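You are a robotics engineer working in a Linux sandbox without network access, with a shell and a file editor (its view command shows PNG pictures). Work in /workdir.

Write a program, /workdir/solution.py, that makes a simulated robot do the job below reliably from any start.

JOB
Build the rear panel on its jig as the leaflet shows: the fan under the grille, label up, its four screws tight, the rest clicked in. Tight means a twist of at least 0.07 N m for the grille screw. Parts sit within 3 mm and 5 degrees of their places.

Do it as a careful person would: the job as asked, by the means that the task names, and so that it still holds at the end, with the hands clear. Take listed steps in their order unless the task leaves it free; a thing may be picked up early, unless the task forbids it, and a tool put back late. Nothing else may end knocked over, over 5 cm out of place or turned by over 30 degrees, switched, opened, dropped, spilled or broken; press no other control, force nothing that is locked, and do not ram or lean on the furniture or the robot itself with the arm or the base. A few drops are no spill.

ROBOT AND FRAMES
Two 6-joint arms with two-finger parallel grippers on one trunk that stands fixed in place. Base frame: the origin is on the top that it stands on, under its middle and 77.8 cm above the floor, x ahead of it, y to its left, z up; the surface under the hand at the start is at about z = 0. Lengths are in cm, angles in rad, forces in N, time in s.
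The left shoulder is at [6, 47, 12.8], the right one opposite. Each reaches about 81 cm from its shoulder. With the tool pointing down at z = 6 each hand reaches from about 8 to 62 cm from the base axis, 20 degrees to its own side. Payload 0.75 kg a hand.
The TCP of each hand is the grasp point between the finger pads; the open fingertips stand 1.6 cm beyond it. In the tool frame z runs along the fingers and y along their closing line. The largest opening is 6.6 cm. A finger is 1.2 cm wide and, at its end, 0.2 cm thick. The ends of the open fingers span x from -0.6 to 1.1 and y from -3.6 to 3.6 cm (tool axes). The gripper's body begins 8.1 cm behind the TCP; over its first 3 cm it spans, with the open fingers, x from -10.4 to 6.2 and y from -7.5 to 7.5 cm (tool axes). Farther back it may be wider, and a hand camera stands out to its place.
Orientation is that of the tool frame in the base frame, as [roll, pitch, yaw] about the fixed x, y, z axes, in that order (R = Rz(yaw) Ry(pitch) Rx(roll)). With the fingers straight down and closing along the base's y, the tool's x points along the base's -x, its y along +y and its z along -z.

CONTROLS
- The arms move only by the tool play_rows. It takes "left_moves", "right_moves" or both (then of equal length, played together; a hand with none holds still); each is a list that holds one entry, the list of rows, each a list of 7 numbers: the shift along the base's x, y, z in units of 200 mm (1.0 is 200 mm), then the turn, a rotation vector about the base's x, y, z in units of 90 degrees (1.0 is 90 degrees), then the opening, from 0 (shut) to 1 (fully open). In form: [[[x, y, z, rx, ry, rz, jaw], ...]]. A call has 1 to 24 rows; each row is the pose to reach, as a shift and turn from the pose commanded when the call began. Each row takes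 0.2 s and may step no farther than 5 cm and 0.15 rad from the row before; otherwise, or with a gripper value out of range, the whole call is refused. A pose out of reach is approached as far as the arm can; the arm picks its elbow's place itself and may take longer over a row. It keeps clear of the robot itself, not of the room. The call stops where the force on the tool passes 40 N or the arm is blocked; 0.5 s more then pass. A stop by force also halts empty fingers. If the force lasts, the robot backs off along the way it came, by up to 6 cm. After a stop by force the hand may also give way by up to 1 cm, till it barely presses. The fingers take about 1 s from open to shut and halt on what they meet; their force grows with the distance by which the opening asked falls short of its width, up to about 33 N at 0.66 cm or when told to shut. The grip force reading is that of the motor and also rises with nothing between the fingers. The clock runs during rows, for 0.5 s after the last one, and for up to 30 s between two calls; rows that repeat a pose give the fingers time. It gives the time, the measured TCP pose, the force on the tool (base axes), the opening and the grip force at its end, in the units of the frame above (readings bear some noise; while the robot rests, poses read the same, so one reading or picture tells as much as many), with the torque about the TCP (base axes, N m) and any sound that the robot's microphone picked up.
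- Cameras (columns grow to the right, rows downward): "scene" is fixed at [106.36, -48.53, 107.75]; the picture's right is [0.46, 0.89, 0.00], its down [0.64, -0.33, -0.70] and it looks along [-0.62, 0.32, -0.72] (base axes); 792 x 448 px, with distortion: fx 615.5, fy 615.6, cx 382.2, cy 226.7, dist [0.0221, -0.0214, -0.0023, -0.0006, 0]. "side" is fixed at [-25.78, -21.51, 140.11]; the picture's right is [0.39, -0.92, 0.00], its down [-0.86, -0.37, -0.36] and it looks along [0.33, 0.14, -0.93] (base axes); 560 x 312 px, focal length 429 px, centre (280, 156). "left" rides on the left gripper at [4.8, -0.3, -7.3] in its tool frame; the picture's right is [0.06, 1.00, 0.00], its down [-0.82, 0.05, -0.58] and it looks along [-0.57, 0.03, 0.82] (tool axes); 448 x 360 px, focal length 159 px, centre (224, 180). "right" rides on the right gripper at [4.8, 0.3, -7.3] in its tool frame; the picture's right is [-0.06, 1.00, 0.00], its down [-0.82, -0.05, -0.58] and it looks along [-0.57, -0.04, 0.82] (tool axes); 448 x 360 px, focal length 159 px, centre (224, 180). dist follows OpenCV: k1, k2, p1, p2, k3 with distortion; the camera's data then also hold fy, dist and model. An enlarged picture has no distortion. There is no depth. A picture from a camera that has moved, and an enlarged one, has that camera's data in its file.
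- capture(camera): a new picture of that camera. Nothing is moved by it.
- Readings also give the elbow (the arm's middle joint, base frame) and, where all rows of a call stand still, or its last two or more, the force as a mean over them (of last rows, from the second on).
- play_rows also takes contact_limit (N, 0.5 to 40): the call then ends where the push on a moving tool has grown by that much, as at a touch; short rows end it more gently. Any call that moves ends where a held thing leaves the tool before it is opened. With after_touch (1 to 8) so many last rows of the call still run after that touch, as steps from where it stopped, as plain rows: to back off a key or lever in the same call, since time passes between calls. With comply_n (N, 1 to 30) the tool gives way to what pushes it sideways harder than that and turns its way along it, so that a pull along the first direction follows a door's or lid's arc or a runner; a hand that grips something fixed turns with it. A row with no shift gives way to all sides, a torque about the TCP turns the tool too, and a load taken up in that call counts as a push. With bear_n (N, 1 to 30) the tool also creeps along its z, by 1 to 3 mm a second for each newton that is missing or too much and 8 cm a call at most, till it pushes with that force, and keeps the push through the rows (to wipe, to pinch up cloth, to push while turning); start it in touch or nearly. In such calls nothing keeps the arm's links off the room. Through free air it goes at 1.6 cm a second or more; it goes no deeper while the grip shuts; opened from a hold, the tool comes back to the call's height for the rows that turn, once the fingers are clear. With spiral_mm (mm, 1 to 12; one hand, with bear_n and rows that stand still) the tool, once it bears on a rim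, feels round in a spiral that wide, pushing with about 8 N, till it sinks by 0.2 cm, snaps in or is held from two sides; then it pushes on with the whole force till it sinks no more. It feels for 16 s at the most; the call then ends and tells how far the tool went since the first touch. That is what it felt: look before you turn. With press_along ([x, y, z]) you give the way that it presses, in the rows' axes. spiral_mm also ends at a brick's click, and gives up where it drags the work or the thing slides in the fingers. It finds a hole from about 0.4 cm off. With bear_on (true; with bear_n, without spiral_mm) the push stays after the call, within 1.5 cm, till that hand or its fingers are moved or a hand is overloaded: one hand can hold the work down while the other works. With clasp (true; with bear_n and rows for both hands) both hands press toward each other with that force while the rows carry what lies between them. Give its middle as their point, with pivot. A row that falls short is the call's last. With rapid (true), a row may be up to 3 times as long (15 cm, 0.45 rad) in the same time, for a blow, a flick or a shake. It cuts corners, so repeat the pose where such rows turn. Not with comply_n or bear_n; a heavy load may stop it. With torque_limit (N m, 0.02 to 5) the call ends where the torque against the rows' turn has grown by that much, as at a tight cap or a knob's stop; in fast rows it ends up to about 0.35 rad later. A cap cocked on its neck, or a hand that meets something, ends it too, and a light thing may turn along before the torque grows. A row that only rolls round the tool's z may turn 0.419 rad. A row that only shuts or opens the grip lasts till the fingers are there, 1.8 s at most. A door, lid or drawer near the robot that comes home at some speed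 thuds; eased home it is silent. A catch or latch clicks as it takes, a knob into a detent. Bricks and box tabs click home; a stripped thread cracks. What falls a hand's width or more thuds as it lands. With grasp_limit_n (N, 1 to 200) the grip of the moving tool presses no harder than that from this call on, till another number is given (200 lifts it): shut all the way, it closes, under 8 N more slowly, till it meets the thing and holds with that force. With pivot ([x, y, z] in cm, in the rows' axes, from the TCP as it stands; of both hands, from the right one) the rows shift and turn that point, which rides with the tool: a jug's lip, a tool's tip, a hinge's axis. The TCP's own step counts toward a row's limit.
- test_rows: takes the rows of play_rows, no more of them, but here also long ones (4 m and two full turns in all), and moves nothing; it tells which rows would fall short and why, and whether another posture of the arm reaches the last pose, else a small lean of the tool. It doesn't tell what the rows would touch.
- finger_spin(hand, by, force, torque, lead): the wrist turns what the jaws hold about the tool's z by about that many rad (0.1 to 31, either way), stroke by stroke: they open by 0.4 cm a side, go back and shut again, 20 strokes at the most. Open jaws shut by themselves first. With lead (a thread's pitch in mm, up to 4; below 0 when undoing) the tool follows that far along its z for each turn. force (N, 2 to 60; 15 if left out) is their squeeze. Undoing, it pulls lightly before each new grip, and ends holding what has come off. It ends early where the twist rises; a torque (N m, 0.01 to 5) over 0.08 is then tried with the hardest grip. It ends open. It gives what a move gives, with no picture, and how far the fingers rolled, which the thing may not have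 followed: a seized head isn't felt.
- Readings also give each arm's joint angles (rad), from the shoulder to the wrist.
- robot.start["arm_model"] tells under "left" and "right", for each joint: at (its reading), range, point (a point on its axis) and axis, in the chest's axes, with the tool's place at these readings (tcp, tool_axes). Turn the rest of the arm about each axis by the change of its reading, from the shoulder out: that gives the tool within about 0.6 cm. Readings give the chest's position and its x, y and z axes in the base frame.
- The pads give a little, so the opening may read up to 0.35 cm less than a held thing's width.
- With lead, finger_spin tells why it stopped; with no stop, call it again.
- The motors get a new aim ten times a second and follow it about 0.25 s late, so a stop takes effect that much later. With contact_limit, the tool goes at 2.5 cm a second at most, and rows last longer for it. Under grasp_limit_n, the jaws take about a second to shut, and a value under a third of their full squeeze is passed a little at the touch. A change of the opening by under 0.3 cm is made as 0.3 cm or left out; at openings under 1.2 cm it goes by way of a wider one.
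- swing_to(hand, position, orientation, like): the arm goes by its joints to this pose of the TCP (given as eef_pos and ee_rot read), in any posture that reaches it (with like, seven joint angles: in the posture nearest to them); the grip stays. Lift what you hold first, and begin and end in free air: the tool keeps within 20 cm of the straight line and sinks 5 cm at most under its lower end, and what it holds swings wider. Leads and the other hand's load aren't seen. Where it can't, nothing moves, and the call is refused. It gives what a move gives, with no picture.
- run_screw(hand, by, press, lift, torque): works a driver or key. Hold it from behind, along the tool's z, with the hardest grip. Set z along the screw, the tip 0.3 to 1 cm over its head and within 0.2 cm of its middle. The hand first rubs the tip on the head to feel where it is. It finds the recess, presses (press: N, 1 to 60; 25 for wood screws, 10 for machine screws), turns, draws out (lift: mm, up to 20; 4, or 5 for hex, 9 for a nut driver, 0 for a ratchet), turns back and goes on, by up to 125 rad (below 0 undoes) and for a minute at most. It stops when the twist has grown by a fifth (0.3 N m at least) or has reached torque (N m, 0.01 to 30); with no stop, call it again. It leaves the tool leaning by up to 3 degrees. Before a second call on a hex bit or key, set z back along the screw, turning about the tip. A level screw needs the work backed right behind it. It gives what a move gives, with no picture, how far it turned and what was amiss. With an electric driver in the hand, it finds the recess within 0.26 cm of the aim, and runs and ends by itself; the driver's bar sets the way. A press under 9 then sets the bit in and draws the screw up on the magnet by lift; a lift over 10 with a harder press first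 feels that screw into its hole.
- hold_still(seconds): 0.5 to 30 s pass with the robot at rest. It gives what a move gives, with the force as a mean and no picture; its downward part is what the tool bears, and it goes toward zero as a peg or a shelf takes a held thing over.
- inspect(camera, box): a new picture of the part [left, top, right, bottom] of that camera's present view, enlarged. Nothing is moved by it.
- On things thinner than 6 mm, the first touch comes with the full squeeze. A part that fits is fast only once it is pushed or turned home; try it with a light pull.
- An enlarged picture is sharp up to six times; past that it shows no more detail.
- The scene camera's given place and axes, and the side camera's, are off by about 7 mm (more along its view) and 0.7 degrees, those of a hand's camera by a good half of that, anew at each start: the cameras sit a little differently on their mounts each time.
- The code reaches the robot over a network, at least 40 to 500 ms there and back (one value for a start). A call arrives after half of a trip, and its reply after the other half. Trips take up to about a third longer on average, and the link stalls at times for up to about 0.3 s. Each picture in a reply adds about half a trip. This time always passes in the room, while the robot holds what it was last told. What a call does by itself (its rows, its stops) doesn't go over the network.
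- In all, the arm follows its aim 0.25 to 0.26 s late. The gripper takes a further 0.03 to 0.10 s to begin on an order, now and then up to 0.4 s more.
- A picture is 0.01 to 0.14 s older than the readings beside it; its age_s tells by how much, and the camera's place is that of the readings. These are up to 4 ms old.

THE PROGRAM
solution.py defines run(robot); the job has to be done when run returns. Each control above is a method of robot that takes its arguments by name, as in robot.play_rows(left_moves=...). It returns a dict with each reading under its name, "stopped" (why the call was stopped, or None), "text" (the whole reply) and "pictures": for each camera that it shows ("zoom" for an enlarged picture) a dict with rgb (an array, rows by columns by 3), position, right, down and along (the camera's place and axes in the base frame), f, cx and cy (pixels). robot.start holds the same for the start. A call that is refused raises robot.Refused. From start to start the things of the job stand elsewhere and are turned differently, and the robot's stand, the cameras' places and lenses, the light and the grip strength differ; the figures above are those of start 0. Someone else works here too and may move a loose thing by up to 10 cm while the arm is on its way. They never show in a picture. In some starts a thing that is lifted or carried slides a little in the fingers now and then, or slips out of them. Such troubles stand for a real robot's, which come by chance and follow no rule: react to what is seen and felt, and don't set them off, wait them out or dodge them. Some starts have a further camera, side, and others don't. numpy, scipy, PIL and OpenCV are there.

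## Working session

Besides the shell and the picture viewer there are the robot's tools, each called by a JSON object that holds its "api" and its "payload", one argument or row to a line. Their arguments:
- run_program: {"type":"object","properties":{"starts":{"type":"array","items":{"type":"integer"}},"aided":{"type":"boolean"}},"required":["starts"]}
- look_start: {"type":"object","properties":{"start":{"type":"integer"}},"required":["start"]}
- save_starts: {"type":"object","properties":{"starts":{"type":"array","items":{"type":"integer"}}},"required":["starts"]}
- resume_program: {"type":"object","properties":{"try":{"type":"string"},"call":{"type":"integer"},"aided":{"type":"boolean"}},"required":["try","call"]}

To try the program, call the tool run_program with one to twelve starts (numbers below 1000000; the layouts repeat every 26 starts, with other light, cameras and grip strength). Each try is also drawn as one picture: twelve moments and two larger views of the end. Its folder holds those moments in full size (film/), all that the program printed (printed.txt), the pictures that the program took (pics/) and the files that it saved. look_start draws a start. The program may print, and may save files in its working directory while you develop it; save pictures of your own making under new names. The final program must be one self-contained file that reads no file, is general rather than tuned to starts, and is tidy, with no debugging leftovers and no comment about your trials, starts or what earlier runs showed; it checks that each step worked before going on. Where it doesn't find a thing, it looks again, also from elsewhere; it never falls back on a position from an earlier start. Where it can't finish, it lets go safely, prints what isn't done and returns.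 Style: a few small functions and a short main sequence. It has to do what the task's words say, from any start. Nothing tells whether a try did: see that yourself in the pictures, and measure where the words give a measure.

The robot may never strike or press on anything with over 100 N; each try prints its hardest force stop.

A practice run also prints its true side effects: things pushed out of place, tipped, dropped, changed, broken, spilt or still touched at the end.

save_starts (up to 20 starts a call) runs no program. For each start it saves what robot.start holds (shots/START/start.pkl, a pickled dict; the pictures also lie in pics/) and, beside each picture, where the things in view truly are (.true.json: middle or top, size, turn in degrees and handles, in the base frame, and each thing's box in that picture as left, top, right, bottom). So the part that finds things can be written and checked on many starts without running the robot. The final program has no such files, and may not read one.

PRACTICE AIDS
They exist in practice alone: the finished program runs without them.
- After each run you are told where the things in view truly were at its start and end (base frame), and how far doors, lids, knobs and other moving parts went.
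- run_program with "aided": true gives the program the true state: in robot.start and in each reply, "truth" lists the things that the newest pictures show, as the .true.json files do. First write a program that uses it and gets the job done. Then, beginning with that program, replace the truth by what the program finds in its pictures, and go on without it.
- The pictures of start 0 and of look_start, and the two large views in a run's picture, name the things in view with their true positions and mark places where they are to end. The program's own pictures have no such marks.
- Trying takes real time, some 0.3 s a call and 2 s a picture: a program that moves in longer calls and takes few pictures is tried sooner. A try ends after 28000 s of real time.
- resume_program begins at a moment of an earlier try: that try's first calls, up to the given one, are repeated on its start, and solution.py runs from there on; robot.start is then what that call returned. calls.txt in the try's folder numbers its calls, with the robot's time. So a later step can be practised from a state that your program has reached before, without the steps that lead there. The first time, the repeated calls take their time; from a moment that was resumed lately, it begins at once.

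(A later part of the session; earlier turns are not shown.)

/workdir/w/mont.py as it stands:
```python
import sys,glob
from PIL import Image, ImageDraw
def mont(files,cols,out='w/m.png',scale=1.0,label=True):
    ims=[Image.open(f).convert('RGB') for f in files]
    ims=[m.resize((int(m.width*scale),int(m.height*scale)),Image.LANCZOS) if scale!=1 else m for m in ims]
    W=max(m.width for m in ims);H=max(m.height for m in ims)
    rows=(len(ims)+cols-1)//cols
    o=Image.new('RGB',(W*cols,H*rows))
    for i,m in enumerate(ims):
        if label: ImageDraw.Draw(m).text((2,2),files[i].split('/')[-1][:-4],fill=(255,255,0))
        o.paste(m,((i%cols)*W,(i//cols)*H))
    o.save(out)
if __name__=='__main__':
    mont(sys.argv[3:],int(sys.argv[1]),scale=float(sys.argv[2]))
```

```bash
cd /workdir; cat > solution.py <<'E'
import time, os, pickle, numpy as np
from scipy.spatial.transform import Rotation as Ro
def run(robot):
    print(os.getcwd(), os.listdir('.'))
    s=robot.start
    log=[]
    def mv(d,rv=(0,0,0),n=1,hold=0,**k):
        rows=[[*(np.array(d)/20*(i+1)/n),*(np.array(rv)/(np.pi/2)*(i+1)/n),1.0] for i in range(n)]
        rows+= [rows[-1]]*hold
        t=time.time()
        r=robot.play_rows(left_moves=[[list(map(float,x)) for x in rows]],**k)
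        print(d,rv,r['time'],r['left_eef_pos'],r['left_ee_rot'],r['left_joint angles'],r['left_ft_force'],r['left_moment'],list(r['pictures']),round(time.time()-t,2))
        return r
    r=mv((0,0,0))
    print(r['text']); print(r.keys())
    mv((0,-22,-15),n=10)
    mv((0,0,0),n=5)
    for ax in range(3):
        for sg in (1,-1,-1,1):
            for i in range(4):
                d=[0,0,0]; d[ax]=0.2*sg
                mv(d)
    for ax in range(3):
        for sg in (1,-1):
            for i in range(4):
                d=[0,0,0]; d[ax]=0.02*sg
                mv((0,0,0),d)
    r=robot.hold_still(seconds=3); print(r['text'])
    r=robot.test_rows(left_moves=[[[0,-1.5,0,0,0,0,1]]]); print(r)
E
```

```text
(no output)
```

{"api": "run_program", "payload": {
  "starts": [1],
  "aided": true
}}

```text
start 1: the program ran to its end; ended at 93 s after 77 calls; force stops 0; side effects: none; picture: runs/005_start1/film.png
truly, at the start (base frame, cm): exhaust fan middle [8.3, 15.4, 1.3], turned -27.0 degrees; rear panel middle [42.3, 10.1, 0.8], turned -86.0 degrees; grille screw middle [11.7, -6.6, 0.4], turned -133.0 degrees; grille screw middle [15.2, -9.6, 0.4], turned -131.0 degrees; grille screw middle [4.7, -21.3, 0.4], turned -16.0 degrees; power inlet middle [29.9, 48.1, 1.3], turned -120.0 degrees; snap-in rocker middle [6.3, 32.8, 0.8], turned 10.0 degrees; port blank middle [45.8, 38.3, 0.9], turned -70.0 degrees; grommet middle [12.2, -15.3, 0.7], turned 167.0 degrees; grommet middle [25.5, -29.4, 0.7], turned 157.0 degrees; slot blank middle [37.4, 34.0, 0.9], turned -176.0 degrees; slot blank middle [21.8, 52.3, 0.9], turned 44.0 degrees; slot blank middle [43.6, 56.5, 0.9], turned 78.0 degrees; slot blank middle [17.7, 31.5, 0.9],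 turned 57.0 degrees; electric cross screwdriver middle [34.4, -27.3, 15.9], turned -90.0 degrees; way bar (green end pushed in: it drives in; red: o middle [33.9, -27.3, 10.8], slid to 0.5 (shut -0.5, open 0.5)
truly, at the end (base frame, cm): exhaust fan middle [8.3, 15.4, 1.3], turned -27.0 degrees; rear panel middle [42.3, 10.1, 0.8], turned -86.0 degrees; grille screw middle [11.7, -6.6, 0.4], turned -133.0 degrees; grille screw middle [15.2, -9.6, 0.4], turned -131.0 degrees; grille screw middle [4.7, -21.3, 0.4], turned -16.0 degrees; power inlet middle [29.9, 48.1, 1.3], turned -120.0 degrees; snap-in rocker middle [6.3, 32.8, 0.8], turned 10.0 degrees; port blank middle [45.8, 38.3, 0.9], turned -70.0 degrees; grommet middle [12.2, -15.3, 0.7], turned 167.0 degrees; grommet middle [25.5, -29.4, 0.7], turned 157.0 degrees; slot blank middle [37.4, 34.0, 0.9], turned -176.0 degrees; slot blank middle [21.8, 52.3, 0.9], turned 44.0 degrees; slot blank middle [17.7, 31.5, 0.9], turned 57.0 degrees; electric cross screwdriver middle [34.4, -27.3, 15.9], turned -90.0 degrees; exhaust fan rotor middle [8.3, 15.4, 1.2], turned to 0.0 degrees (shut 0.0, open 360.0); way bar (green end pushed in: it drives in; red: o middle [33.9, -27.3, 10.8], slid to 0.5 (shut -0.5, open 0.5)
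truly, parts that move: way bar (green end pushed in: it drives in; red: o slides from -5 (shut) to 5 (open) mm: 5 at the start, 5 to 5 on the way, 5 at the end; exhaust fan rotor turns from 0 (shut) to 360 (open) degrees: 0 at the start, 0 to 0 on the way, 0 at the end
, 0.0, 1.0]]
{'stopped': None, 'text': 'left hand would fall short: row 1 (row 1: the arm is stretched; short by 6.3 cm and 0.0 rad; no clear posture reaches the last pose from here)', 'left hand would fall short': 'row 1 (row 1: the arm is stretched; short by 6.3 cm and 0.0 rad; no clear posture reaches the last pose from here)', 'truth': [{'name': 'exhaust fan', 'centre': [8.3, 15.4, 1.3], 'size': [6.0, 6.0, 2.5], 'yaw': -27.0, 'tilt': 0, 'foot_top_z': [0.0, 2.5]}, {'name': 'rear panel', 'centre': [42.3, 10.1, 0.8], 'size': [33.0, 10.0, 1.6], 'yaw': -86.0, 'tilt': 0, 'foot_top_z': [0.0, 1.6]}, {'name': 'grille screw', 'centre': [11.7, -6.6, 0.4], 'size': [0.9, 0.9, 1.4], 'yaw': -133.0, 'tilt': 75, 'foot_top_z': [-0.3, 1.0]}, {'name': 'grille screw', 'centre': [15.2, -9.6, 0.4], 'size': [0.9, 0.9, 1.4], 'yaw': -131.0, 'tilt': 75, 'foot_top_z': [-0.3, 1.0]}, {'name': 'grille screw', 'centre': [4.7, -21.3, 0.4], 'size': [0.9, 0.9, 1.4], 'yaw': -16.0, 'tilt': 75, 'foot_top_z': [-0.3, 1.0]}, {'name': 'power inlet', 'centre': [29.9, 48.1, 1.3], 'size': [3.1, 2.4, 2.5], 'yaw': -120.0, 'tilt': 0, 'foot_top_z': [0.0, 2.5]}, {'name': 'snap-in rocker', 'centre': [6.3, 32.8, 0.8], 'size': [2.2, 1.6, 2.2], 'yaw': 10.0, 'tilt': 82, 'foot_top_z': [-0.2, 1.7]}, {'name': 'port blank', 'centre': [45.8, 38.3, 0.9], 'size': [10.6, 3.6, 1.7], 'yaw': -70.0, 'tilt': 0, 'foot_top_z': [0.0, 1.7]}, {'name': 'grommet', 'centre': [12.2, -15.3, 0.7], 'size': [2.3, 2.3, 1.4], 'yaw': 167.0, 'tilt': 0, 'foot_top_z': [0.0, 1.5]}, {'name':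 'grommet', 'centre': [25.5, -29.4, 0.7], 'size': [2.3, 2.3, 1.4], 'yaw': 157.0, 'tilt': 0, 'foot_top_z': [0.0, 1.5]}, {'name': 'slot blank', 'centre': [37.4, 34.0, 0.9], 'size': [1.7, 7.8, 1.7], 'yaw': -176.0, 'tilt': 0, 'foot_top_z': [0.0, 1.7]}, {'name': 'slot blank', 'centre': [21.8, 52.3, 0.9], 'size': [1.7, 7.8, 1.7], 'yaw': 44.0, 'tilt': 0, 'foot_top_z': [0.0, 1.7]}, {'name': 'slot blank', 'centre': [43.6, 56.5, 0.9], 'size': [1.7, 7.8, 1.7], 'yaw': 78.0, 'tilt': 0, 'foot_top_z': [0.0, 1.7]}, {'name': 'slot blank', 'centre': [17.7, 31.5, 0.9], 'size': [1.7, 7.8, 1.7], 'yaw': 57.0, 'tilt': 0, 'foot_top_z': [0.0, 1.7]}, {'name': 'electric cross screwdriver', 'centre': [34.4, -27.3, 15.9], 'size': [4.2, 4.2, 13.4], 'yaw': -90.0, 'tilt': 0, 'foot_top_z': [9.2, 22.6]}, {'name': 'exhaust fan rotor', 'centre': [8.3, 15.4, 1.2], 'moves': 'turns', 'axis': [0.0, 0.0, 1.0], 'pivot': [8.3, 15.4, 0.0], 'now': 0.0, 'shut_open': [0.0, 360.0]}], 'pictures': {}}
```

```bash
cd /workdir; cut -c1-230 runs/005_start1/printed.txt | head -85 | sed 's/(0, 0, 0)//' | awk 'NR<24 || NR>=24{print}' | tr -d ',' | head -75; ls runs/005_start1/pics | wc -l
```

```text
/workdir/runs/005_start1 ['.link' 'solution.py' 'printed.txt' 'pics']
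 (0 0 0) 0.9 [27.7 39.48 27.74] [3.14 -0.005 3.14] [0.333 -0.41 0.0 1.812 0.0 1.745 0.332] [-0.6 0.4 -2.5] [-0.01 -0.15 0.02] [] 0.28
time: 0.9
left_eef_pos: [27.7 39.48 27.74]
left_ee_rot: [3.14 -0.005 3.14]
left_ft_force: [-0.6 0.4 -2.5]
left_mean force: [-1.08 0.06 -1.25]
left_moment: [-0.01 -0.15 0.02]
left_gripper_width: 6.6
left_grasp_force: 0.0
left_joint angles: [0.333 -0.41 0.0 1.812 0.0 1.745 0.332]
left_elbow: [-0.11 49.1 42.7]
right_eef_pos: [39.57 -47.04 20.45]
right_ee_rot: [-3.138 -0.011 3.141]
right_ft_force: [4.7 0.2 3.4]
right_mean force: [3.96 -0.09 3.21]
right_moment: [0.01 0.18 -0.04]
right_gripper_width: 6.6
right_grasp_force: 0.1
right_joint angles: [0.0 -0.068 0.0 1.73 -0.003 1.491 0.0]
right_elbow: [9.91 -47.0 43.1]
left joints allow a turn about the tool's z of: [3.316 -2.618]
chest position: [-0.0 -0.0 12.81]
chest axes: [[1.0 0.0 0.0] [0.0 1.0 0.0] [0.0 0.0 1.0]]
dict_keys(['stopped' 'text' 'time' 'left_eef_pos' 'left_ee_rot' 'left_ft_force' 'left_mean force' 'left_moment' 'left_gripper_width' 'left_grasp_force' 'left_joint angles' 'left_elbow' 'right_eef_pos' 'right_ee_rot' 
(0 -22 -15)  3.9 [27.47 18.08 12.58] [3.126 -0.009 3.14] [0.932 0.068 0.0 1.834 0.0 1.257 0.93] [-5.4 7.3 -1.7] [0.21 0.14 -0.01] [] 0.75
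 (0 0 0) 5.8 [27.53 17.97 12.56] [3.128 -0.009 3.14] [0.934 0.072 0.0 1.831 0.0 1.255 0.93] [-4.4 7.7 -0.7] [0.21 0.1 -0.03] [] 0.47
[0.2 0 0]  6.9 [27.56 17.92 12.52] [3.128 -0.009 3.14] [0.934 0.075 0.0 1.829 0.0 1.255 0.93] [-5.2 7.4 -1.1] [0.2 0.13 -0.02] [] 0.6
[0.2 0 0]  8.1 [27.73 17.75 12.56] [3.131 -0.005 3.14] [0.932 0.079 0.0 1.82 0.0 1.255 0.93] [-5.9 7.9 -2.4] [-0.05 -0.05 0.01] [] 0.34
[0.2 0 0]  9.2 [27.89 17.74 12.61] [3.133 -0.005 3.14] [0.929 0.08 0.0 1.817 0.0 1.255 0.927] [-6.2 6.9 -2.8] [-0.1 -0.08 0.02] [] 0.31
[0.2 0 0]  10.4 [28.14 17.81 12.51] [3.131 -0.007 3.14] [0.922 0.086 0.0 1.815 0.0 1.255 0.92] [-5.4 6.3 -1.7] [0.0 0.01 0.01] [] 0.32
[-0.2 0 0]  11.5 [28.16 17.78 12.53] [3.131 -0.007 3.14] [0.922 0.086 0.0 1.813 0.0 1.255 0.92] [-3.8 5.0 -1.6] [-0.02 -0.05 -0.02] [] 0.29
[-0.2 0 0]  12.6 [28.1 17.73 12.52] [3.131 -0.005 3.14] [0.925 0.086 0.0 1.812 0.0 1.255 0.923] [-0.6 3.7 -0.4] [0.0 -0.03 0.01] [] 0.54
[-0.2 0 0]  13.8 [27.99 17.62 12.53] [3.131 -0.005 3.14] [0.929 0.087 0.0 1.812 0.0 1.255 0.927] [-0.1 1.0 0.6] [0.02 -0.02 0.0] [] 0.29
[-0.2 0 0]  14.9 [27.86 17.57 12.53] [3.131 -0.007 3.14] [0.932 0.087 0.0 1.813 0.0 1.255 0.93] [2.8 -3.7 2.3] [0.11 0.06 0.0] [] 0.3
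[-0.2 0 0]  16.1 [27.68 17.5 12.43] [3.129 -0.007 3.14] [0.937 0.087 0.0 1.815 0.0 1.255 0.935] [2.1 -3.4 2.6] [0.13 0.04 -0.02] [] 0.27
[-0.2 0 0]  17.2 [27.46 17.49 12.36] [3.126 -0.011 3.14] [0.942 0.087 0.0 1.819 0.0 1.255 0.941] [4.9 -5.4 2.2] [0.2 0.13 -0.04] [] 0.26
[-0.2 0 0]  18.3 [27.25 17.47 12.24] [3.123 -0.012 3.14] [0.948 0.087 0.0 1.824 0.0 1.255 0.946] [5.1 -6.0 2.7] [0.18 0.09 0.0] [] 0.57
[-0.2 0 0]  19.4 [27.06 17.47 12.15] [3.121 -0.014 3.14] [0.953 0.086 0.0 1.827 0.0 1.255 0.949] [5.6 -6.8 1.3] [0.12 0.06 -0.06] [] 0.29
[0.2 0 0]  20.6 [27.0 17.55 12.08] [3.119 -0.016 3.14] [0.953 0.086 0.0 1.829 0.0 1.253 0.949] [3.8 -5.7 0.8] [0.16 0.1 -0.02] [] 0.3
[0.2 0 0]  21.7 [27.05 17.59 12.08] [3.119 -0.016 3.14] [0.951 0.086 0.0 1.831 0.0 1.253 0.949] [0.9 -1.8 -0.8] [0.06 0.03 -0.01] [] 0.29
[0.2 0 0]  22.9 [27.14 17.64 12.1] [3.119 -0.014 3.14] [0.948 0.086 0.0 1.831 0.0 1.253 0.946] [-1.5 0.4 -2.4] [0.0 0.0 0.01] [] 0.3
[0.2 0 0]  24.1 [27.39 17.81 12.12] [3.121 -0.014 3.14] [0.939 0.084 0.0 1.829 0.0 1.253 0.937] [-2.9 3.3 -2.2] [0.05 0.04 0.01] [] 0.62
[0 0.2 0]  25.3 [27.47 17.82 12.14] [3.121 -0.014 3.14] [0.937 0.084 0.0 1.829 0.0 1.253 0.935] [0.2 -1.3 0.0] [0.1 0.07 0.01] [] 0.3
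[0 0.2 0]  26.4 [27.55 17.89 12.16] [3.121 -0.014 3.14] [0.934 0.084 0.0 1.829 0.0 1.253 0.932] [3.2 -4.6 1.6] [0.09 0.07 0.03] [] 0.27
[0 0.2 0]  27.5 [27.65 18.01 12.14] [3.121 -0.014 3.14] [0.93 0.084 0.0 1.831 0.0 1.253 0.929] [4.6 -6.9 1.6] [0.13 0.11 -0.01] [] 0.27
[0 0.2 0]  28.7 [27.62 18.19 12.01] [3.117 -0.017 3.14] [0.927 0.084 0.0 1.836 0.0 1.251 0.925] [5.3 -7.8 1.4] [0.22 0.16 0.01] [] 0.26
[0 -0.2 0]  29.8 [27.62 18.2 12.01] [3.117 -0.017 3.14] [0.927 0.084 0.0 1.836 0.0 1.251 0.925] [1.0 -1.6 -1.7] [0.02 0.01 -0.04] [] 0.51
[0 -0.2 0]  30.9 [27.62 18.19 12.03] [3.119 -0.015 3.14] [0.927 0.082 0.0 1.836 0.0 1.251 0.925] [-1.7 2.7 -3.1] [-0.03 -0.07 -0.04] [] 0.26
[0 -0.2 0]  32.0 [27.6 18.02 12.13] [3.121 -0.014 3.14] [0.93 0.082 0.0 1.833 0.0 1.251 0.929] [-2.8 4.7 -3.1] [-0.03 -0.03 0.0] [] 0.27
[0 -0.2 0]  33.1 [27.59 17.81 12.27] [3.126 -0.01 3.14] [0.934 0.082 0.0 1.827 0.0 1.251 0.932] [-2.3 5.1 -3.5] [-0.11 -0.07 -0.02] [] 0.27
[0 -0.2 0]  34.3 [27.61 17.55 12.45] [3.131 -0.007 3.14] [0.939 0.082 0.0 1.82 0.0 1.251 0.935] [-4.2 6.9 -3.0] [-0.19 -0.15 -0.02] [] 0.31
[0 -0.2 0]  35.4 [27.54 17.37 12.57] [3.133 -0.005 3.14] [0.942 0.084 0.0 1.815 0.0 1.253 0.941] [-5.1 7.8 -3.1] [-0.22 -0.13 -0.01] [] 0.59
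[0 -0.2 0]  36.5 [27.56 17.2 12.65] [3.134 -0.004 3.14] [0.946 0.086 0.0 1.808 0.0 1.255 0.942] [-4.9 7.7 -3.0] [-0.2 -0.15 -0.01] [] 0.32
[0 -0.2 0]  37.7 [27.54 17.02 12.59] [3.133 -0.005 3.14] [0.948 0.091 0.0 1.805 0.0 1.255 0.946] [-5.0 7.9 -2.6] [-0.16 -0.08 -0.04] [] 0.33
[0 0.2 0]  38.8 [27.54 16.99 12.59] [3.133 -0.005 3.14] [0.949 0.093 0.0 1.803 0.0 1.257 0.946] [-1.7 4.0 -2.0] [-0.15 -0.11 0.0] [] 0.33
[0 0.2 0]  39.9 [27.57 17.01 12.6] [3.133 -0.005 3.14] [0.948 0.093 0.0 1.803 0.0 1.257 0.946] [0.2 -2.3 0.0] [-0.05 -0.04 -0.03] [] 0.34
[0 0.2 0]  41.1 [27.59 17.08 12.54] [3.133 -0.005 3.14] [0.946 0.093 0.0 1.805 0.0 1.257 0.944] [3.1 -5.4 2.2] [0.0 0.01 -0.01] [] 0.66
[0 0.2 0]  42.2 [27.67 17.3 12.41] [3.129 -0.009 3.14] [0.941 0.093 0.0 1.81 0.0 1.257 0.939] [2.2 -4.9 2.5] [0.14 0.11 0.01] [] 0.24
[0 0 0.2]  43.3 [27.64 17.35 12.37] [3.128 -0.009 3.14] [0.941 0.091 0.0 1.812 0.0 1.257 0.939] [1.2 -3.3 -0.3] [-0.2 -0.17 0.01] [] 0.25
[0 0 0.2]  44.4 [27.57 17.51 12.4] [3.122 -0.014 3.14] [0.939 0.091 0.0 1.812 0.0 1.264 0.937] [-0.4 -0.4 -3.4] [-0.22 -0.17 0.05] [] 0.25
[0 0 0.2]  45.6 [27.54 17.56 12.43] [3.119 -0.015 3.14] [0.939 0.091 0.0 1.81 0.0 1.267 0.937] [1.5 -2.4 -2.7] [-0.21 -0.15 -0.02] [] 0.32
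[0 0 0.2]  46.7 [27.47 17.65 12.46] [3.114 -0.019 -3.142] [0.939 0.091 0.0 1.81 0.0 1.274 0.937] [-1.1 1.4 -5.3] [-0.2 -0.16 -0.02] [] 0.62
[0 0 -0.2]  47.9 [27.49 17.63 12.51] [3.115 -0.019 -3.142] [0.939 0.091 0.0 1.808 0.0 1.276 0.937] [0.4 -1.1 -2.1] [0.06 0.02 0.04] [] 0.29
[0 0 -0.2]  49.0 [27.57 17.58 12.5] [3.119 -0.016 -3.141] [0.939 0.091 0.0 1.808 0.0 1.271 0.937] [1.9 -3.6 0.6] [0.21 0.16 -0.01] [] 0.3
[0 0 -0.2]  50.2 [27.63 17.46 12.5] [3.124 -0.012 3.141] [0.939 0.089 0.0 1.81 0.0 1.264 0.937] [3.8 -5.1 2.8] [0.25 0.18 0.0] [] 0.29
[0 0 -0.2]  51.3 [27.66 17.46 12.4] [3.128 -0.009 3.141] [0.939 0.089 0.0 1.813 0.0 1.257 0.937] [4.2 -5.5 3.4] [0.18 0.15 0.06] [] 0.29
[0 0 -0.2]  52.5 [27.6 17.47 12.33] [3.128 -0.009 3.141] [0.939 0.089 0.0 1.817 0.0 1.253 0.937] [3.4 -4.6 2.8] [0.24 0.18 0.01] [] 0.55
[0 0 -0.2]  53.7 [27.66 17.51 12.18] [3.129 -0.007 3.14] [0.937 0.089 0.0 1.822 0.0 1.244 0.935] [2.2 -4.2 4.3] [0.25 0.14 0.0] [] 0.3
[0 0 -0.2]  54.8 [27.7 17.5 12.07] [3.131 -0.005 3.14] [0.937 0.089 0.0 1.826 0.0 1.239 0.935] [2.8 -3.2 3.7] [0.24 0.14 0.0] [] 0.29
[0 0 -0.2]  55.9 [27.66 17.54 11.9] [3.133 -0.005 3.14] [0.937 0.089 0.0 1.831 0.0 1.232 0.935] [3.2 -4.1 3.5] [0.22 0.12 0.0] [] 0.3
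[0 0 0.2]  57.1 [27.66 17.54 11.88] [3.133 -0.005 3.14] [0.937 0.089 0.0 1.833 0.0 1.23 0.935] [-1.1 0.6 -0.5] [-0.16 -0.15 -0.02] [] 0.3
[0 0 0.2]  58.3 [27.63 17.58 11.88] [3.131 -0.007 3.142] [0.937 0.089 0.0 1.833 0.0 1.234 0.935] [-0.7 0.6 -1.4] [-0.2 -0.14 -0.02] [] 0.57
[0 0 0.2]  59.5 [27.58 17.69 11.92] [3.126 -0.01 3.14] [0.937 0.089 0.0 1.831 0.0 1.241 0.935] [-1.5 2.8 -3.1] [-0.23 -0.15 -0.02] [] 0.28
[0 0 0.2]  60.6 [27.53 17.77 11.96] [3.121 -0.014 -3.141] [0.937 0.089 0.0 1.829 0.0 1.248 0.935] [-3.5 3.9 -4.7] [-0.23 -0.17 0.04] [] 0.29
8
```

```bash
cd /workdir; cut -c1-200 runs/005_start1/printed.txt | sed 's/(0, 0, 0)//' | tr -d ',' | sed -n 76,108p; ls -la runs/005_start1 runs/005_start1/pics
```

```text
 [0.02 0 0] 61.8 [27.57 17.84 12.22] [3.108 -0.011 -3.14] [0.939 0.089 0.0 1.82 -0.01 1.265 0.944] [-4.2 6.0 -3.4] [-0.25 -0.11 0.03] [] 0.28
 [0.02 0 0] 62.9 [27.55 17.79 12.56] [3.095 -0.005 -3.141] [0.948 0.093 0.0 1.805 -0.024 1.286 0.955] [-5.0 8.2 -2.8] [-0.24 -0.08 -0.04] [] 0.27
 [0.02 0 0] 64.1 [27.58 17.79 12.62] [3.08 -0.002 3.141] [0.953 0.098 0.0 1.796 -0.035 1.299 0.962] [-4.8 7.9 -2.7] [-0.28 -0.1 -0.01] [] 0.56
 [0.02 0 0] 65.2 [27.56 17.84 12.58] [3.06 -0.005 -3.142] [0.958 0.108 0.0 1.784 -0.044 1.319 0.97] [-5.2 8.0 -2.6] [-0.24 -0.13 0.0] [] 0.26
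 [-0.02 0 0] 66.4 [27.59 17.62 12.57] [3.067 -0.005 3.141] [0.958 0.113 0.0 1.778 -0.038 1.316 0.969] [1.2 -1.1 2.8] [0.26 0.12 0.0] [] 0.29
 [-0.02 0 0] 67.6 [27.64 17.46 12.33] [3.08 -0.006 -3.141] [0.955 0.113 0.0 1.785 -0.031 1.297 0.962] [3.7 -6.2 1.7] [0.22 0.11 0.01] [] 0.28
 [-0.02 0 0] 68.7 [27.68 17.46 12.0] [3.095 -0.014 3.14] [0.946 0.112 0.0 1.798 -0.016 1.278 0.949] [5.1 -8.4 1.7] [0.24 0.14 0.01] [] 0.25
 [-0.02 0 0] 69.9 [27.7 17.47 11.87] [3.111 -0.019 3.14] [0.939 0.106 0.0 1.81 -0.003 1.262 0.937] [6.1 -8.4 1.2] [0.23 0.11 0.01] [] 0.48
 [0 0.02 0] 71.0 [27.69 17.51 11.87] [3.117 -0.03 3.14] [0.932 0.106 0.0 1.81 0.01 1.262 0.925] [2.0 -3.3 -3.0] [-0.16 -0.18 -0.01] [] 0.31
 [0 0.02 0] 72.1 [27.55 17.7 11.9] [3.119 -0.049 3.14] [0.922 0.106 0.0 1.81 0.026 1.274 0.909] [-1.3 1.4 -3.4] [-0.2 -0.18 0.03] [] 0.28
 [0 0.02 0] 73.3 [27.54 17.76 12.06] [3.126 -0.065 3.138] [0.913 0.105 0.0 1.805 0.044 1.285 0.894] [-4.5 4.0 -3.7] [-0.15 -0.18 0.03] [] 0.31
 [0 0.02 0] 74.5 [27.49 17.73 12.45] [3.129 -0.079 3.138] [0.908 0.105 0.0 1.794 0.058 1.302 0.887] [-6.0 6.3 -3.1] [-0.22 -0.2 0.01] [] 0.31
 [0 -0.02 0] 75.6 [27.63 17.67 12.45] [3.131 -0.074 3.138] [0.908 0.105 0.0 1.792 0.054 1.299 0.885] [1.4 -2.6 1.2] [0.14 0.23 -0.01] [] 0.56
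 [0 -0.02 0] 76.8 [27.73 17.54 12.33] [3.126 -0.052 3.138] [0.918 0.106 0.0 1.796 0.035 1.285 0.902] [4.2 -4.2 2.4] [0.2 0.17 -0.03] [] 0.3
 [0 -0.02 0] 78.0 [27.77 17.53 12.05] [3.124 -0.038 3.14] [0.925 0.106 0.0 1.805 0.021 1.269 0.915] [6.6 -6.8 1.6] [0.19 0.22 -0.01] [] 0.28
 [0 -0.02 0] 79.1 [27.69 17.5 11.89] [3.114 -0.018 3.141] [0.937 0.105 0.0 1.812 -0.002 1.258 0.935] [6.2 -9.0 1.4] [0.14 0.17 0.0] [] 0.26
 [0 0 0.02] 80.2 [27.67 17.51 11.85] [3.117 -0.016 -3.126] [0.937 0.103 0.0 1.817 -0.002 1.251 0.953] [6.7 -8.2 1.6] [0.19 0.19 -0.01] [] 0.27
 [0 0 0.02] 81.4 [27.65 17.5 11.86] [3.117 -0.015 -3.108] [0.937 0.101 0.0 1.817 0.0 1.251 0.969] [2.5 -2.7 -1.8] [-0.06 -0.12 -0.02] [] 0.55
 [0 0 0.02] 82.6 [27.65 17.49 11.82] [3.119 -0.014 -3.084] [0.937 0.101 0.0 1.819 0.0 1.25 0.993] [6.4 -8.8 1.6] [0.2 0.17 -0.02] [] 0.3
 [0 0 0.02] 83.8 [27.64 17.51 11.82] [3.119 -0.016 -3.074] [0.937 0.101 0.0 1.82 0.002 1.25 1.005] [2.7 -5.1 -0.5] [-0.07 -0.12 -0.05] [] 0.28
 [0 0 -0.02] 84.9 [27.64 17.58 11.82] [3.115 -0.014 -3.075] [0.937 0.099 0.0 1.82 -0.003 1.251 1.005] [1.9 -1.4 -2.5] [-0.28 -0.1 0.04] [] 0.27
 [0 0 -0.02] 86.0 [27.63 17.58 11.84] [3.115 -0.014 -3.1] [0.937 0.099 0.0 1.82 -0.003 1.251 0.979] [2.6 -4.1 -1.8] [-0.11 -0.12 0.04] [] 0.26
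 [0 0 -0.02] 87.1 [27.62 17.58 11.85] [3.116 -0.014 -3.117] [0.937 0.099 0.0 1.82 -0.002 1.251 0.963] [2.1 -3.5 -1.2] [-0.09 -0.14 0.02] [] 0.52
 [0 0 -0.02] 88.2 [27.61 17.58 11.87] [3.117 -0.016 3.14] [0.937 0.099 0.0 1.82 -0.002 1.251 0.935] [0.5 -2.0 -2.9] [-0.09 -0.17 -0.01] [] 0.3
time: 92.2
left_eef_pos: [27.62 17.56 11.94]
left_ee_rot: [3.119 -0.014 3.14]
left_ft_force: [1.4 -2.3 -2.3]
left_mean force: [0.91 -1.72 -2.25]
left_moment: [-0.04 -0.11 -0.01]
left_gripper_width: 6.6
left_grasp_force: 0.0
left_joint angles: [0.937 0.098 0.0 1.819 -0.002 1.253 0.935]
runs/005_start1:
total 1308
drwxr-xr-x 4 agent agent    4096 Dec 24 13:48 .
drwxr-xr-x 5 agent agent    4096 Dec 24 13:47 ..
-rw-r--r-- 1 agent agent    1526 Jan  1  1970 calls.txt
drwxr-xr-x 2 agent agent    4096 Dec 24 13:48 film
-rw-r--r-- 1 agent agent 1290769 Jan  1  1970 film.png
drwxr-xr-x 2 agent agent    4096 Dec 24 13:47 pics
-rw-r--r-- 1 agent agent   16881 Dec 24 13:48 printed.txt
-rw-r--r-- 1 agent agent    1149 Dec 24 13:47 solution.py

runs/005_start1/pics:
total 1244
drwxr-xr-x 2 agent agent   4096 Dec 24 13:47 .
drwxr-xr-x 4 agent agent   4096 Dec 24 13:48 ..
-rw-r--r-- 1 agent agent    192 Jan  1  1970 000_left.json
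-rw-r--r-- 1 agent agent 212715 Jan  1  1970 000_left.png
-rw-r--r-- 1 agent agent    197 Jan  1  1970 000_right.json
-rw-r--r-- 1 agent agent 242417 Jan  1  1970 000_right.png
-rw-r--r-- 1 agent agent    275 Jan  1  1970 000_scene.json
-rw-r--r-- 1 agent agent 531539 Jan  1  1970 000_scene.png
-rw-r--r-- 1 agent agent    196 Jan  1  1970 000_side.json
-rw-r--r-- 1 agent agent 254245 Jan  1  1970 000_side.png
```

```bash
cd /workdir; cat > w/lib0.py <<'E'
import numpy as np, pickle, time
from scipy.spatial.transform import Rotation as Ro
np.set_printoptions(precision=3,suppress=True,linewidth=200)
DOWN=np.diag([-1.,1.,-1.])
def rot(v): return Ro.from_rotvec(v).as_matrix()
def logr(R): return Ro.from_matrix(R).as_rotvec()
def pose(p,R=np.eye(3)):
    T=np.eye(4);T[:3,:3]=R;T[:3,3]=p;return T
def tool(p,yaw=0,tilt=0):
    # tilt>0: camera looks more straight down (motor side down)
    return pose(p,rot([0,0,np.radians(yaw)])@rot([0,np.radians(tilt),0])@DOWN)
J=[0,1,3,4,5,6]
class Kin:
    def __init__(s,m,chest=(0,0,12.8)):
        s.at=np.array(m['at'])[J];s.pt=np.array(m['point'])[J]+chest;s.ax=np.array(m['axis'])[J]
        s.ax/=np.linalg.norm(s.ax,axis=1)[:,None]
        s.T0=pose(np.array(m['tcp'])+chest,Ro.from_matrix(np.array(m['tool_axes']).T).as_matrix()); s.rng=np.array(m['range'])[J]
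    def fk(s,q,jac=False):
        T=np.eye(4);A=[];P=[]
        for a,p,d in zip(s.ax,s.pt,q-s.at):
            A.append(T[:3,:3]@a);P.append(T[:3,:3]@p+T[:3,3])
            R=rot(a*d);T=T@pose(p-R@p,R)
        T=T@s.T0
        if not jac: return T
        A=np.array(A);P=np.array(P)
        return T,np.vstack([np.cross(A,T[:3,3]-P).T,A.T])
    def ik(s,T,q):
        q=q.copy()
        for i in range(30):
            F,Jm=s.fk(q,True)
            e=np.r_[T[:3,3]-F[:3,3],logr(T[:3,:3]@F[:3,:3].T)]
            d=np.linalg.lstsq(Jm,e,rcond=1e-6)[0]
            q+=d*min(1,0.4/(np.abs(d).max()+1e-12))
            if np.abs(d).max()<1e-7: break
        return q
def rd(r,side): return pose(r[side+'_eef_pos'],Ro.from_euler('xyz',r[side+'_ee_rot']).as_matrix())
LOG=[]
class Arm:
    def __init__(s,robot,side):
        s.robot=robot;s.side=side;s.kin=Kin(robot.start['arm_model'][side]) if 'arm_model' in robot.start else None
        s.take(robot.start);s.cmd=s.T.copy();s.jaw=1.0
    def take(s,r):
        s.r=r;s.T=rd(r,s.side);s.q=np.array(r[s.side+'_joint angles'])[J]
        s.F=np.array(r[s.side+'_ft_force']);s.M=np.array(r[s.side+'_moment']);s.w=r[s.side+'_gripper_width']
    def play(s,Ts,jaw=None,**k):
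        if jaw is not None:s.jaw=jaw
        for i in range(0,len(Ts),24):
            ch=Ts[i:i+24]
            rows=[[*map(float,(T[:3,3]-s.cmd[:3,3])/20),*map(float,logr(T[:3,:3]@s.cmd[:3,:3].T)/(np.pi/2)),float(s.jaw)] for T in ch]
            r=s.robot.play_rows(**{s.side+'_moves':[rows]},**k)
            s.take(r);s.cmd=ch[-1].copy()
            LOG.append(('move',s.side,s.cmd,{a:b for a,b in r.items() if a!='pictures'}))
            if r['stopped']:
                print('STOP',r['stopped']);s.cmd=s.T.copy();break
        return r
    def line(s,T,step=3.5,A=None):
        A=s.cmd if A is None else A
        d=T[:3,3]-A[:3,3];w=logr(T[:3,:3]@A[:3,:3].T)
        n=max(1,int(np.ceil(max(np.linalg.norm(d)/step,np.linalg.norm(w)/0.14))))
        return [pose(A[:3,3]+d*t,rot(w*t)@A[:3,:3]) for t in np.arange(1,n+1)/n]
    def go(s,T,step=3.5,hold=1,**k):
        return s.play(s.line(T,step)+[T]*hold,**k)
    def grip(s,jaw,**k): return s.play([s.cmd],jaw=jaw,**k)
    def shot(s,tag,zoom=1,c=(224,180),cam=None):
        cam=cam or s.side
        if zoom==1: r=s.robot.capture(camera=cam);p=r['pictures'][cam]
        else:
            w,h=224/zoom,180/zoom
            r=s.robot.inspect(camera=cam,box=[int(round(v)) for v in (c[0]-w,c[1]-h,c[0]+w,c[1]+h)]);p=r['pictures']['zoom']
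        LOG.append(('pic',s.side,tag,p,s.T.copy(),s.q.copy(),s.w,r.get('truth')))
        return p
def save(): pickle.dump(LOG,open('log.pkl','wb'))
E
cat > solution.py <<'E'
import sys; sys.path.insert(0,'/workdir/w')
from lib0 import *
def run(robot):
  try:
    L=Arm(robot,'left');R=Arm(robot,'right')
    L.go(tool((32,20,16),0,0))
    r=robot.capture(camera='left'); print(r['text'],r.keys())
    for y in (22,14,6,-2):
        L.go(tool((36,y,12),0,0)); L.shot('a'); L.shot('b',2,(224,100))
    for y in (0,8,14,22):
        L.go(tool((27,y,12),0,0)); L.shot('a'); L.shot('b',2,(224,100))
    for yaw,tilt in ((-45,0),(-90,0),(45,0),(90,0),(0,30),(-60,30),(-60,-30),(0,-30)):
        L.go(tool((30,12,14),yaw,tilt)); L.shot('a')
    L.go(tool((27,12,14),0,0))
    for j in (1,0.6,0.3,0.15,0):
        L.grip(j); print(L.w); L.shot('f'); L.shot('fz',3,(224,175))
    R.go(tool((25,-40,30),0,0)); R.go(tool((18,-20,28),0,0))
    R.go(tool((25,-4,14),90,-30)); 
    L.go(tool((27,12,10),0,0))
    for yaw,j in ((0,0),(0,1),(-90,1),(-90,0.15),(-90,0),(90,0)):
        L.go(tool((27,12,10),yaw/2,0));L.go(tool((27,12,10),yaw,0),jaw=j); L.grip(j); R.shot('g',2,(224,160))
  finally: save()
E
```

```text
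(no output)
```

{"api": "run_program", "payload": {
  "starts": [1],
  "aided": true
}}

```text
start 1: the program ran to its end; ended at 118 s after 86 calls; force stops 0; side effects: none; picture: runs/006_start1/film.png
truly, at the start (base frame, cm): exhaust fan middle [8.3, 15.4, 1.3], turned -27.0 degrees; rear panel middle [42.3, 10.1, 0.8], turned -86.0 degrees; grille screw middle [11.7, -6.6, 0.4], turned -133.0 degrees; grille screw middle [15.2, -9.6, 0.4], turned -131.0 degrees; grille screw middle [4.7, -21.3, 0.4], turned -16.0 degrees; power inlet middle [29.9, 48.1, 1.3], turned -120.0 degrees; snap-in rocker middle [6.3, 32.8, 0.8], turned 10.0 degrees; port blank middle [45.8, 38.3, 0.9], turned -70.0 degrees; grommet middle [12.2, -15.3, 0.7], turned 167.0 degrees; grommet middle [25.5, -29.4, 0.7], turned 157.0 degrees; slot blank middle [37.4, 34.0, 0.9], turned -176.0 degrees; slot blank middle [21.8, 52.3, 0.9], turned 44.0 degrees; slot blank middle [43.6, 56.5, 0.9], turned 78.0 degrees; slot blank middle [17.7, 31.5, 0.9], turned 57.0 degrees; electric cross screwdriver middle [34.4, -27.3, 15.9], turned -90.0 degrees; way bar (green end pushed in: it drives in; red: o middle [33.9, -27.3, 10.8], slid to 0.5 (shut -0.5, open 0.5)
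truly, at the end (base frame, cm): exhaust fan middle [8.3, 15.4, 1.3], turned -27.0 degrees; rear panel middle [42.3, 10.1, 0.8], turned -86.0 degrees; grille screw middle [11.7, -6.6, 0.4], turned -133.0 degrees; grille screw middle [15.2, -9.6, 0.4], turned -131.0 degrees; grille screw middle [4.7, -21.3, 0.4], turned -16.0 degrees; grille screw middle [31.7, 5.1, 1.4], turned -175.0 degrees; power inlet middle [29.9, 48.1, 1.3], turned -120.0 degrees; snap-in rocker middle [6.3, 32.8, 0.8], turned 10.0 degrees; port blank middle [45.8, 38.3, 0.9], turned -70.0 degrees; grommet middle [12.2, -15.3, 0.7], turned 167.0 degrees; grommet middle [25.5, -29.4, 0.7], turned 157.0 degrees; slot blank middle [37.4, 34.0, 0.9], turned -176.0 degrees; slot blank middle [21.8, 52.3, 0.9], turned 44.0 degrees; slot blank middle [43.6, 56.5, 0.9], turned 78.0 degrees; slot blank middle [17.7, 31.5, 0.9], turned 57.0 degrees; cross screwdriver middle [34.5, -18.6, 10.1], turned -90.0 degrees
truly, parts that move: way bar (green end pushed in: it drives in; red: o slides from -5 (shut) to 5 (open) mm: 5 at the start, 5 to 5 on the way, 5 at the end; exhaust fan rotor turns from 0 (shut) to 360 (open) degrees: 0 at the start, 0 to 0 on the way, 0 at the end
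taken dict_keys(['stopped', 'text', 'taken', 'truth', 'pictures'])
6.6
4.0
2.01
0.99
0.0
```

```bash
cd /workdir; ls runs/006_start1/pics | grep png | tr '\n' ' '; python3 w/mont.py 4 1 $(ls runs/006_start1/pics/*.png | sed -n 6,21p)
```

```text
000_left.png 000_right.png 000_scene.png 000_side.png 002_left.png 004_left.png 005_zoom.png 008_left.png 009_zoom.png 011_left.png 013_zoom.png 015_left.png 016_zoom.png 019_left.png 020_zoom.png 022_left.png 023_zoom.png 026_left.png 027_zoom.png 029_left.png 030_zoom.png 033_left.png 035_left.png 038_left.png 040_left.png 043_left.png 045_left.png 048_left.png 050_left.png 054_left.png 055_zoom.png 057_left.png 058_zoom.png 061_left.png 062_zoom.png 064_left.png 065_zoom.png 068_left.png 069_zoom.png 079_zoom.png 084_zoom.png 089_zoom.png 094_zoom.png 099_zoom.png 104_zoom.png 
```

View /workdir/w/m.png

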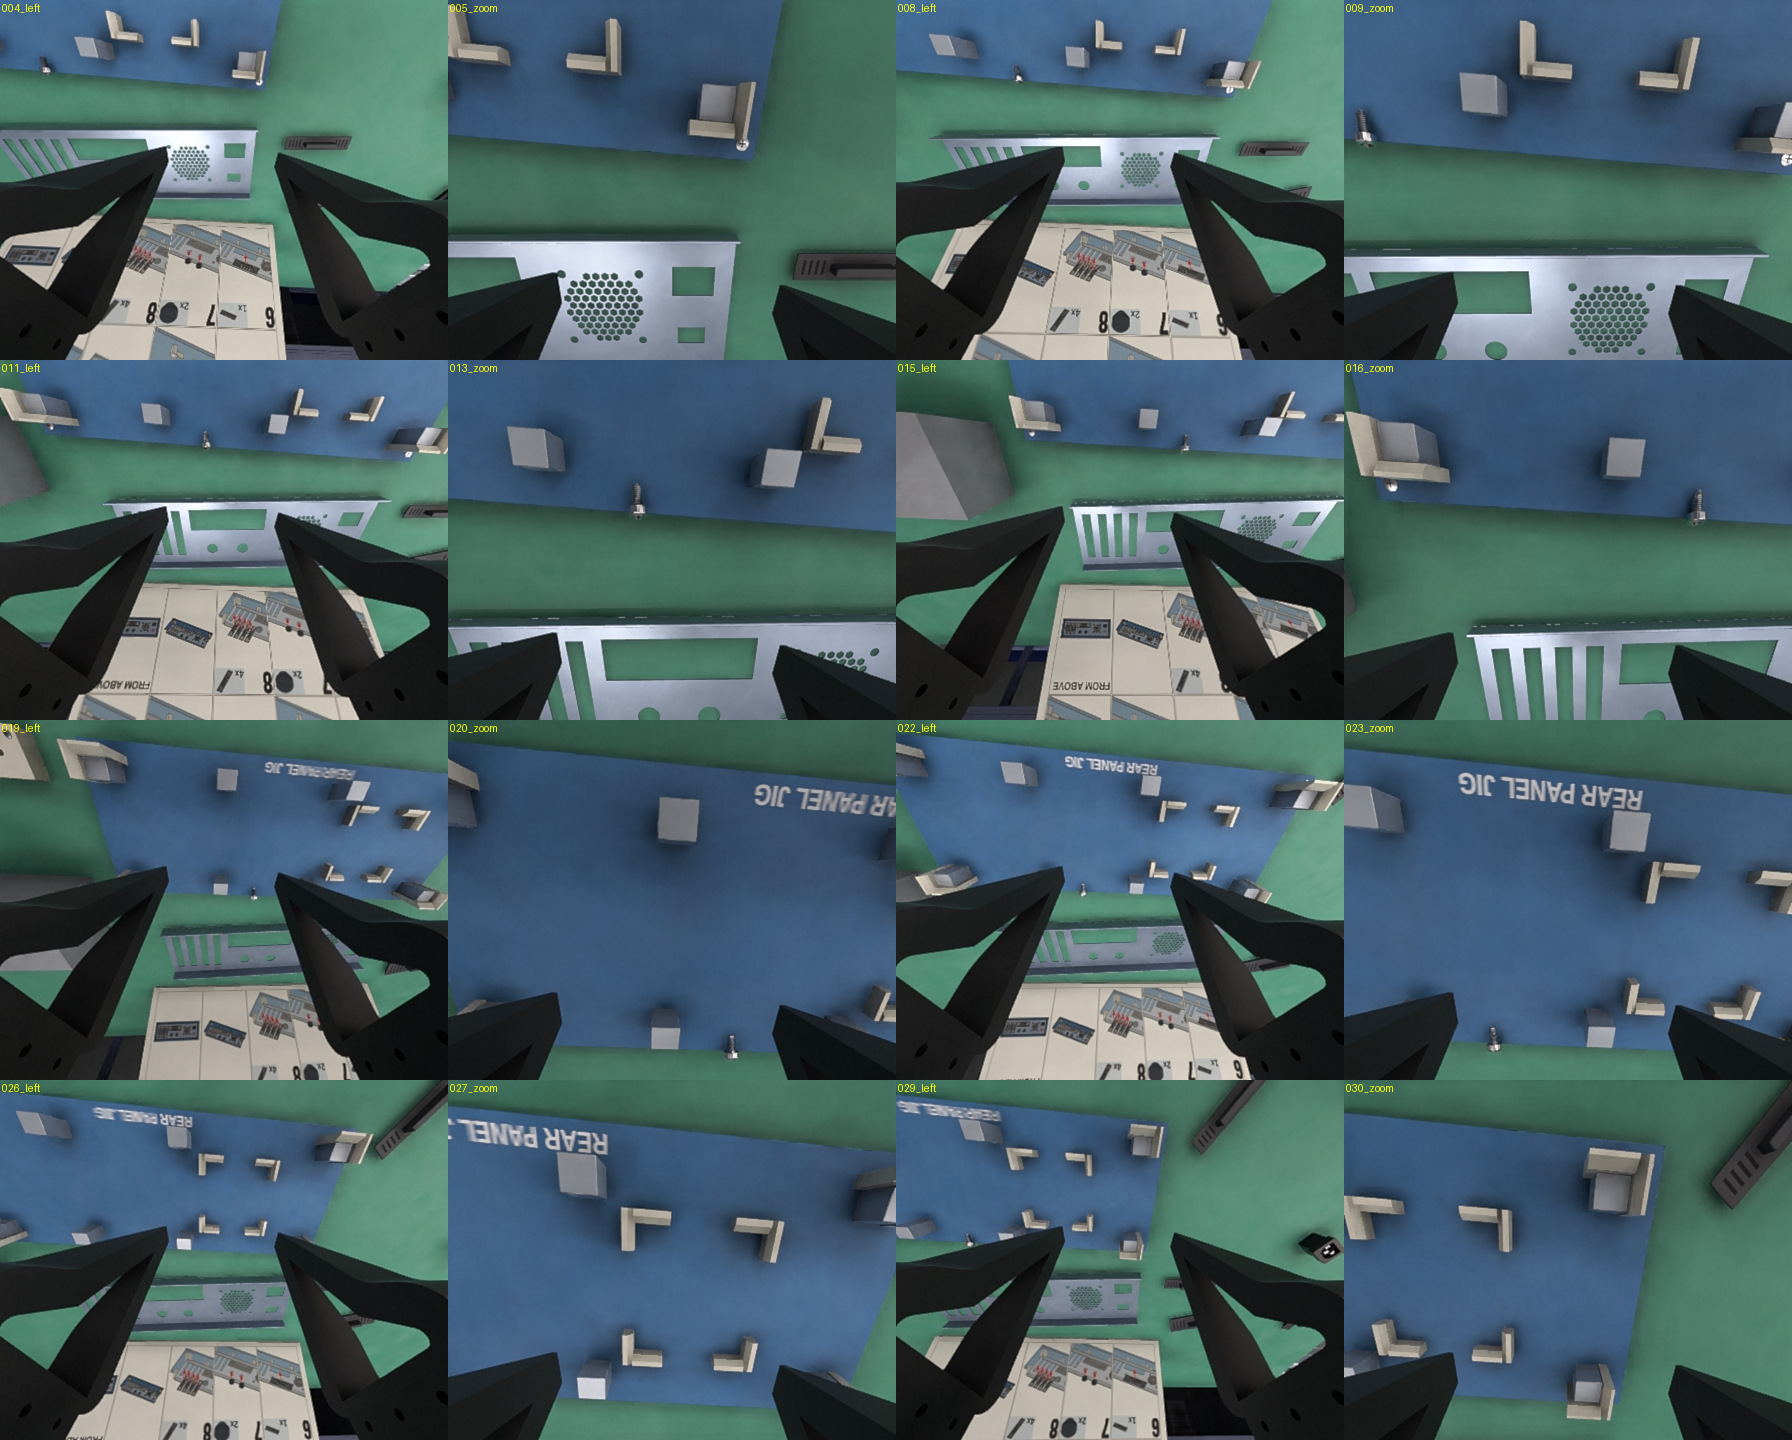

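```bash
cd /workdir; cd runs/006_start1/pics; python3 - <<'E'
import sys; sys.path.insert(0,'/workdir/w')
from mont import mont
mont('054_left.png 057_left.png 061_left.png 068_left.png 058_zoom.png 062_zoom.png 065_zoom.png 069_zoom.png 079_zoom.png 084_zoom.png 089_zoom.png 094_zoom.png 099_zoom.png 104_zoom.png 043_left.png 048_left.png'.split(),4,'/workdir/w/m.png')
E
```

```text
(no output)
```

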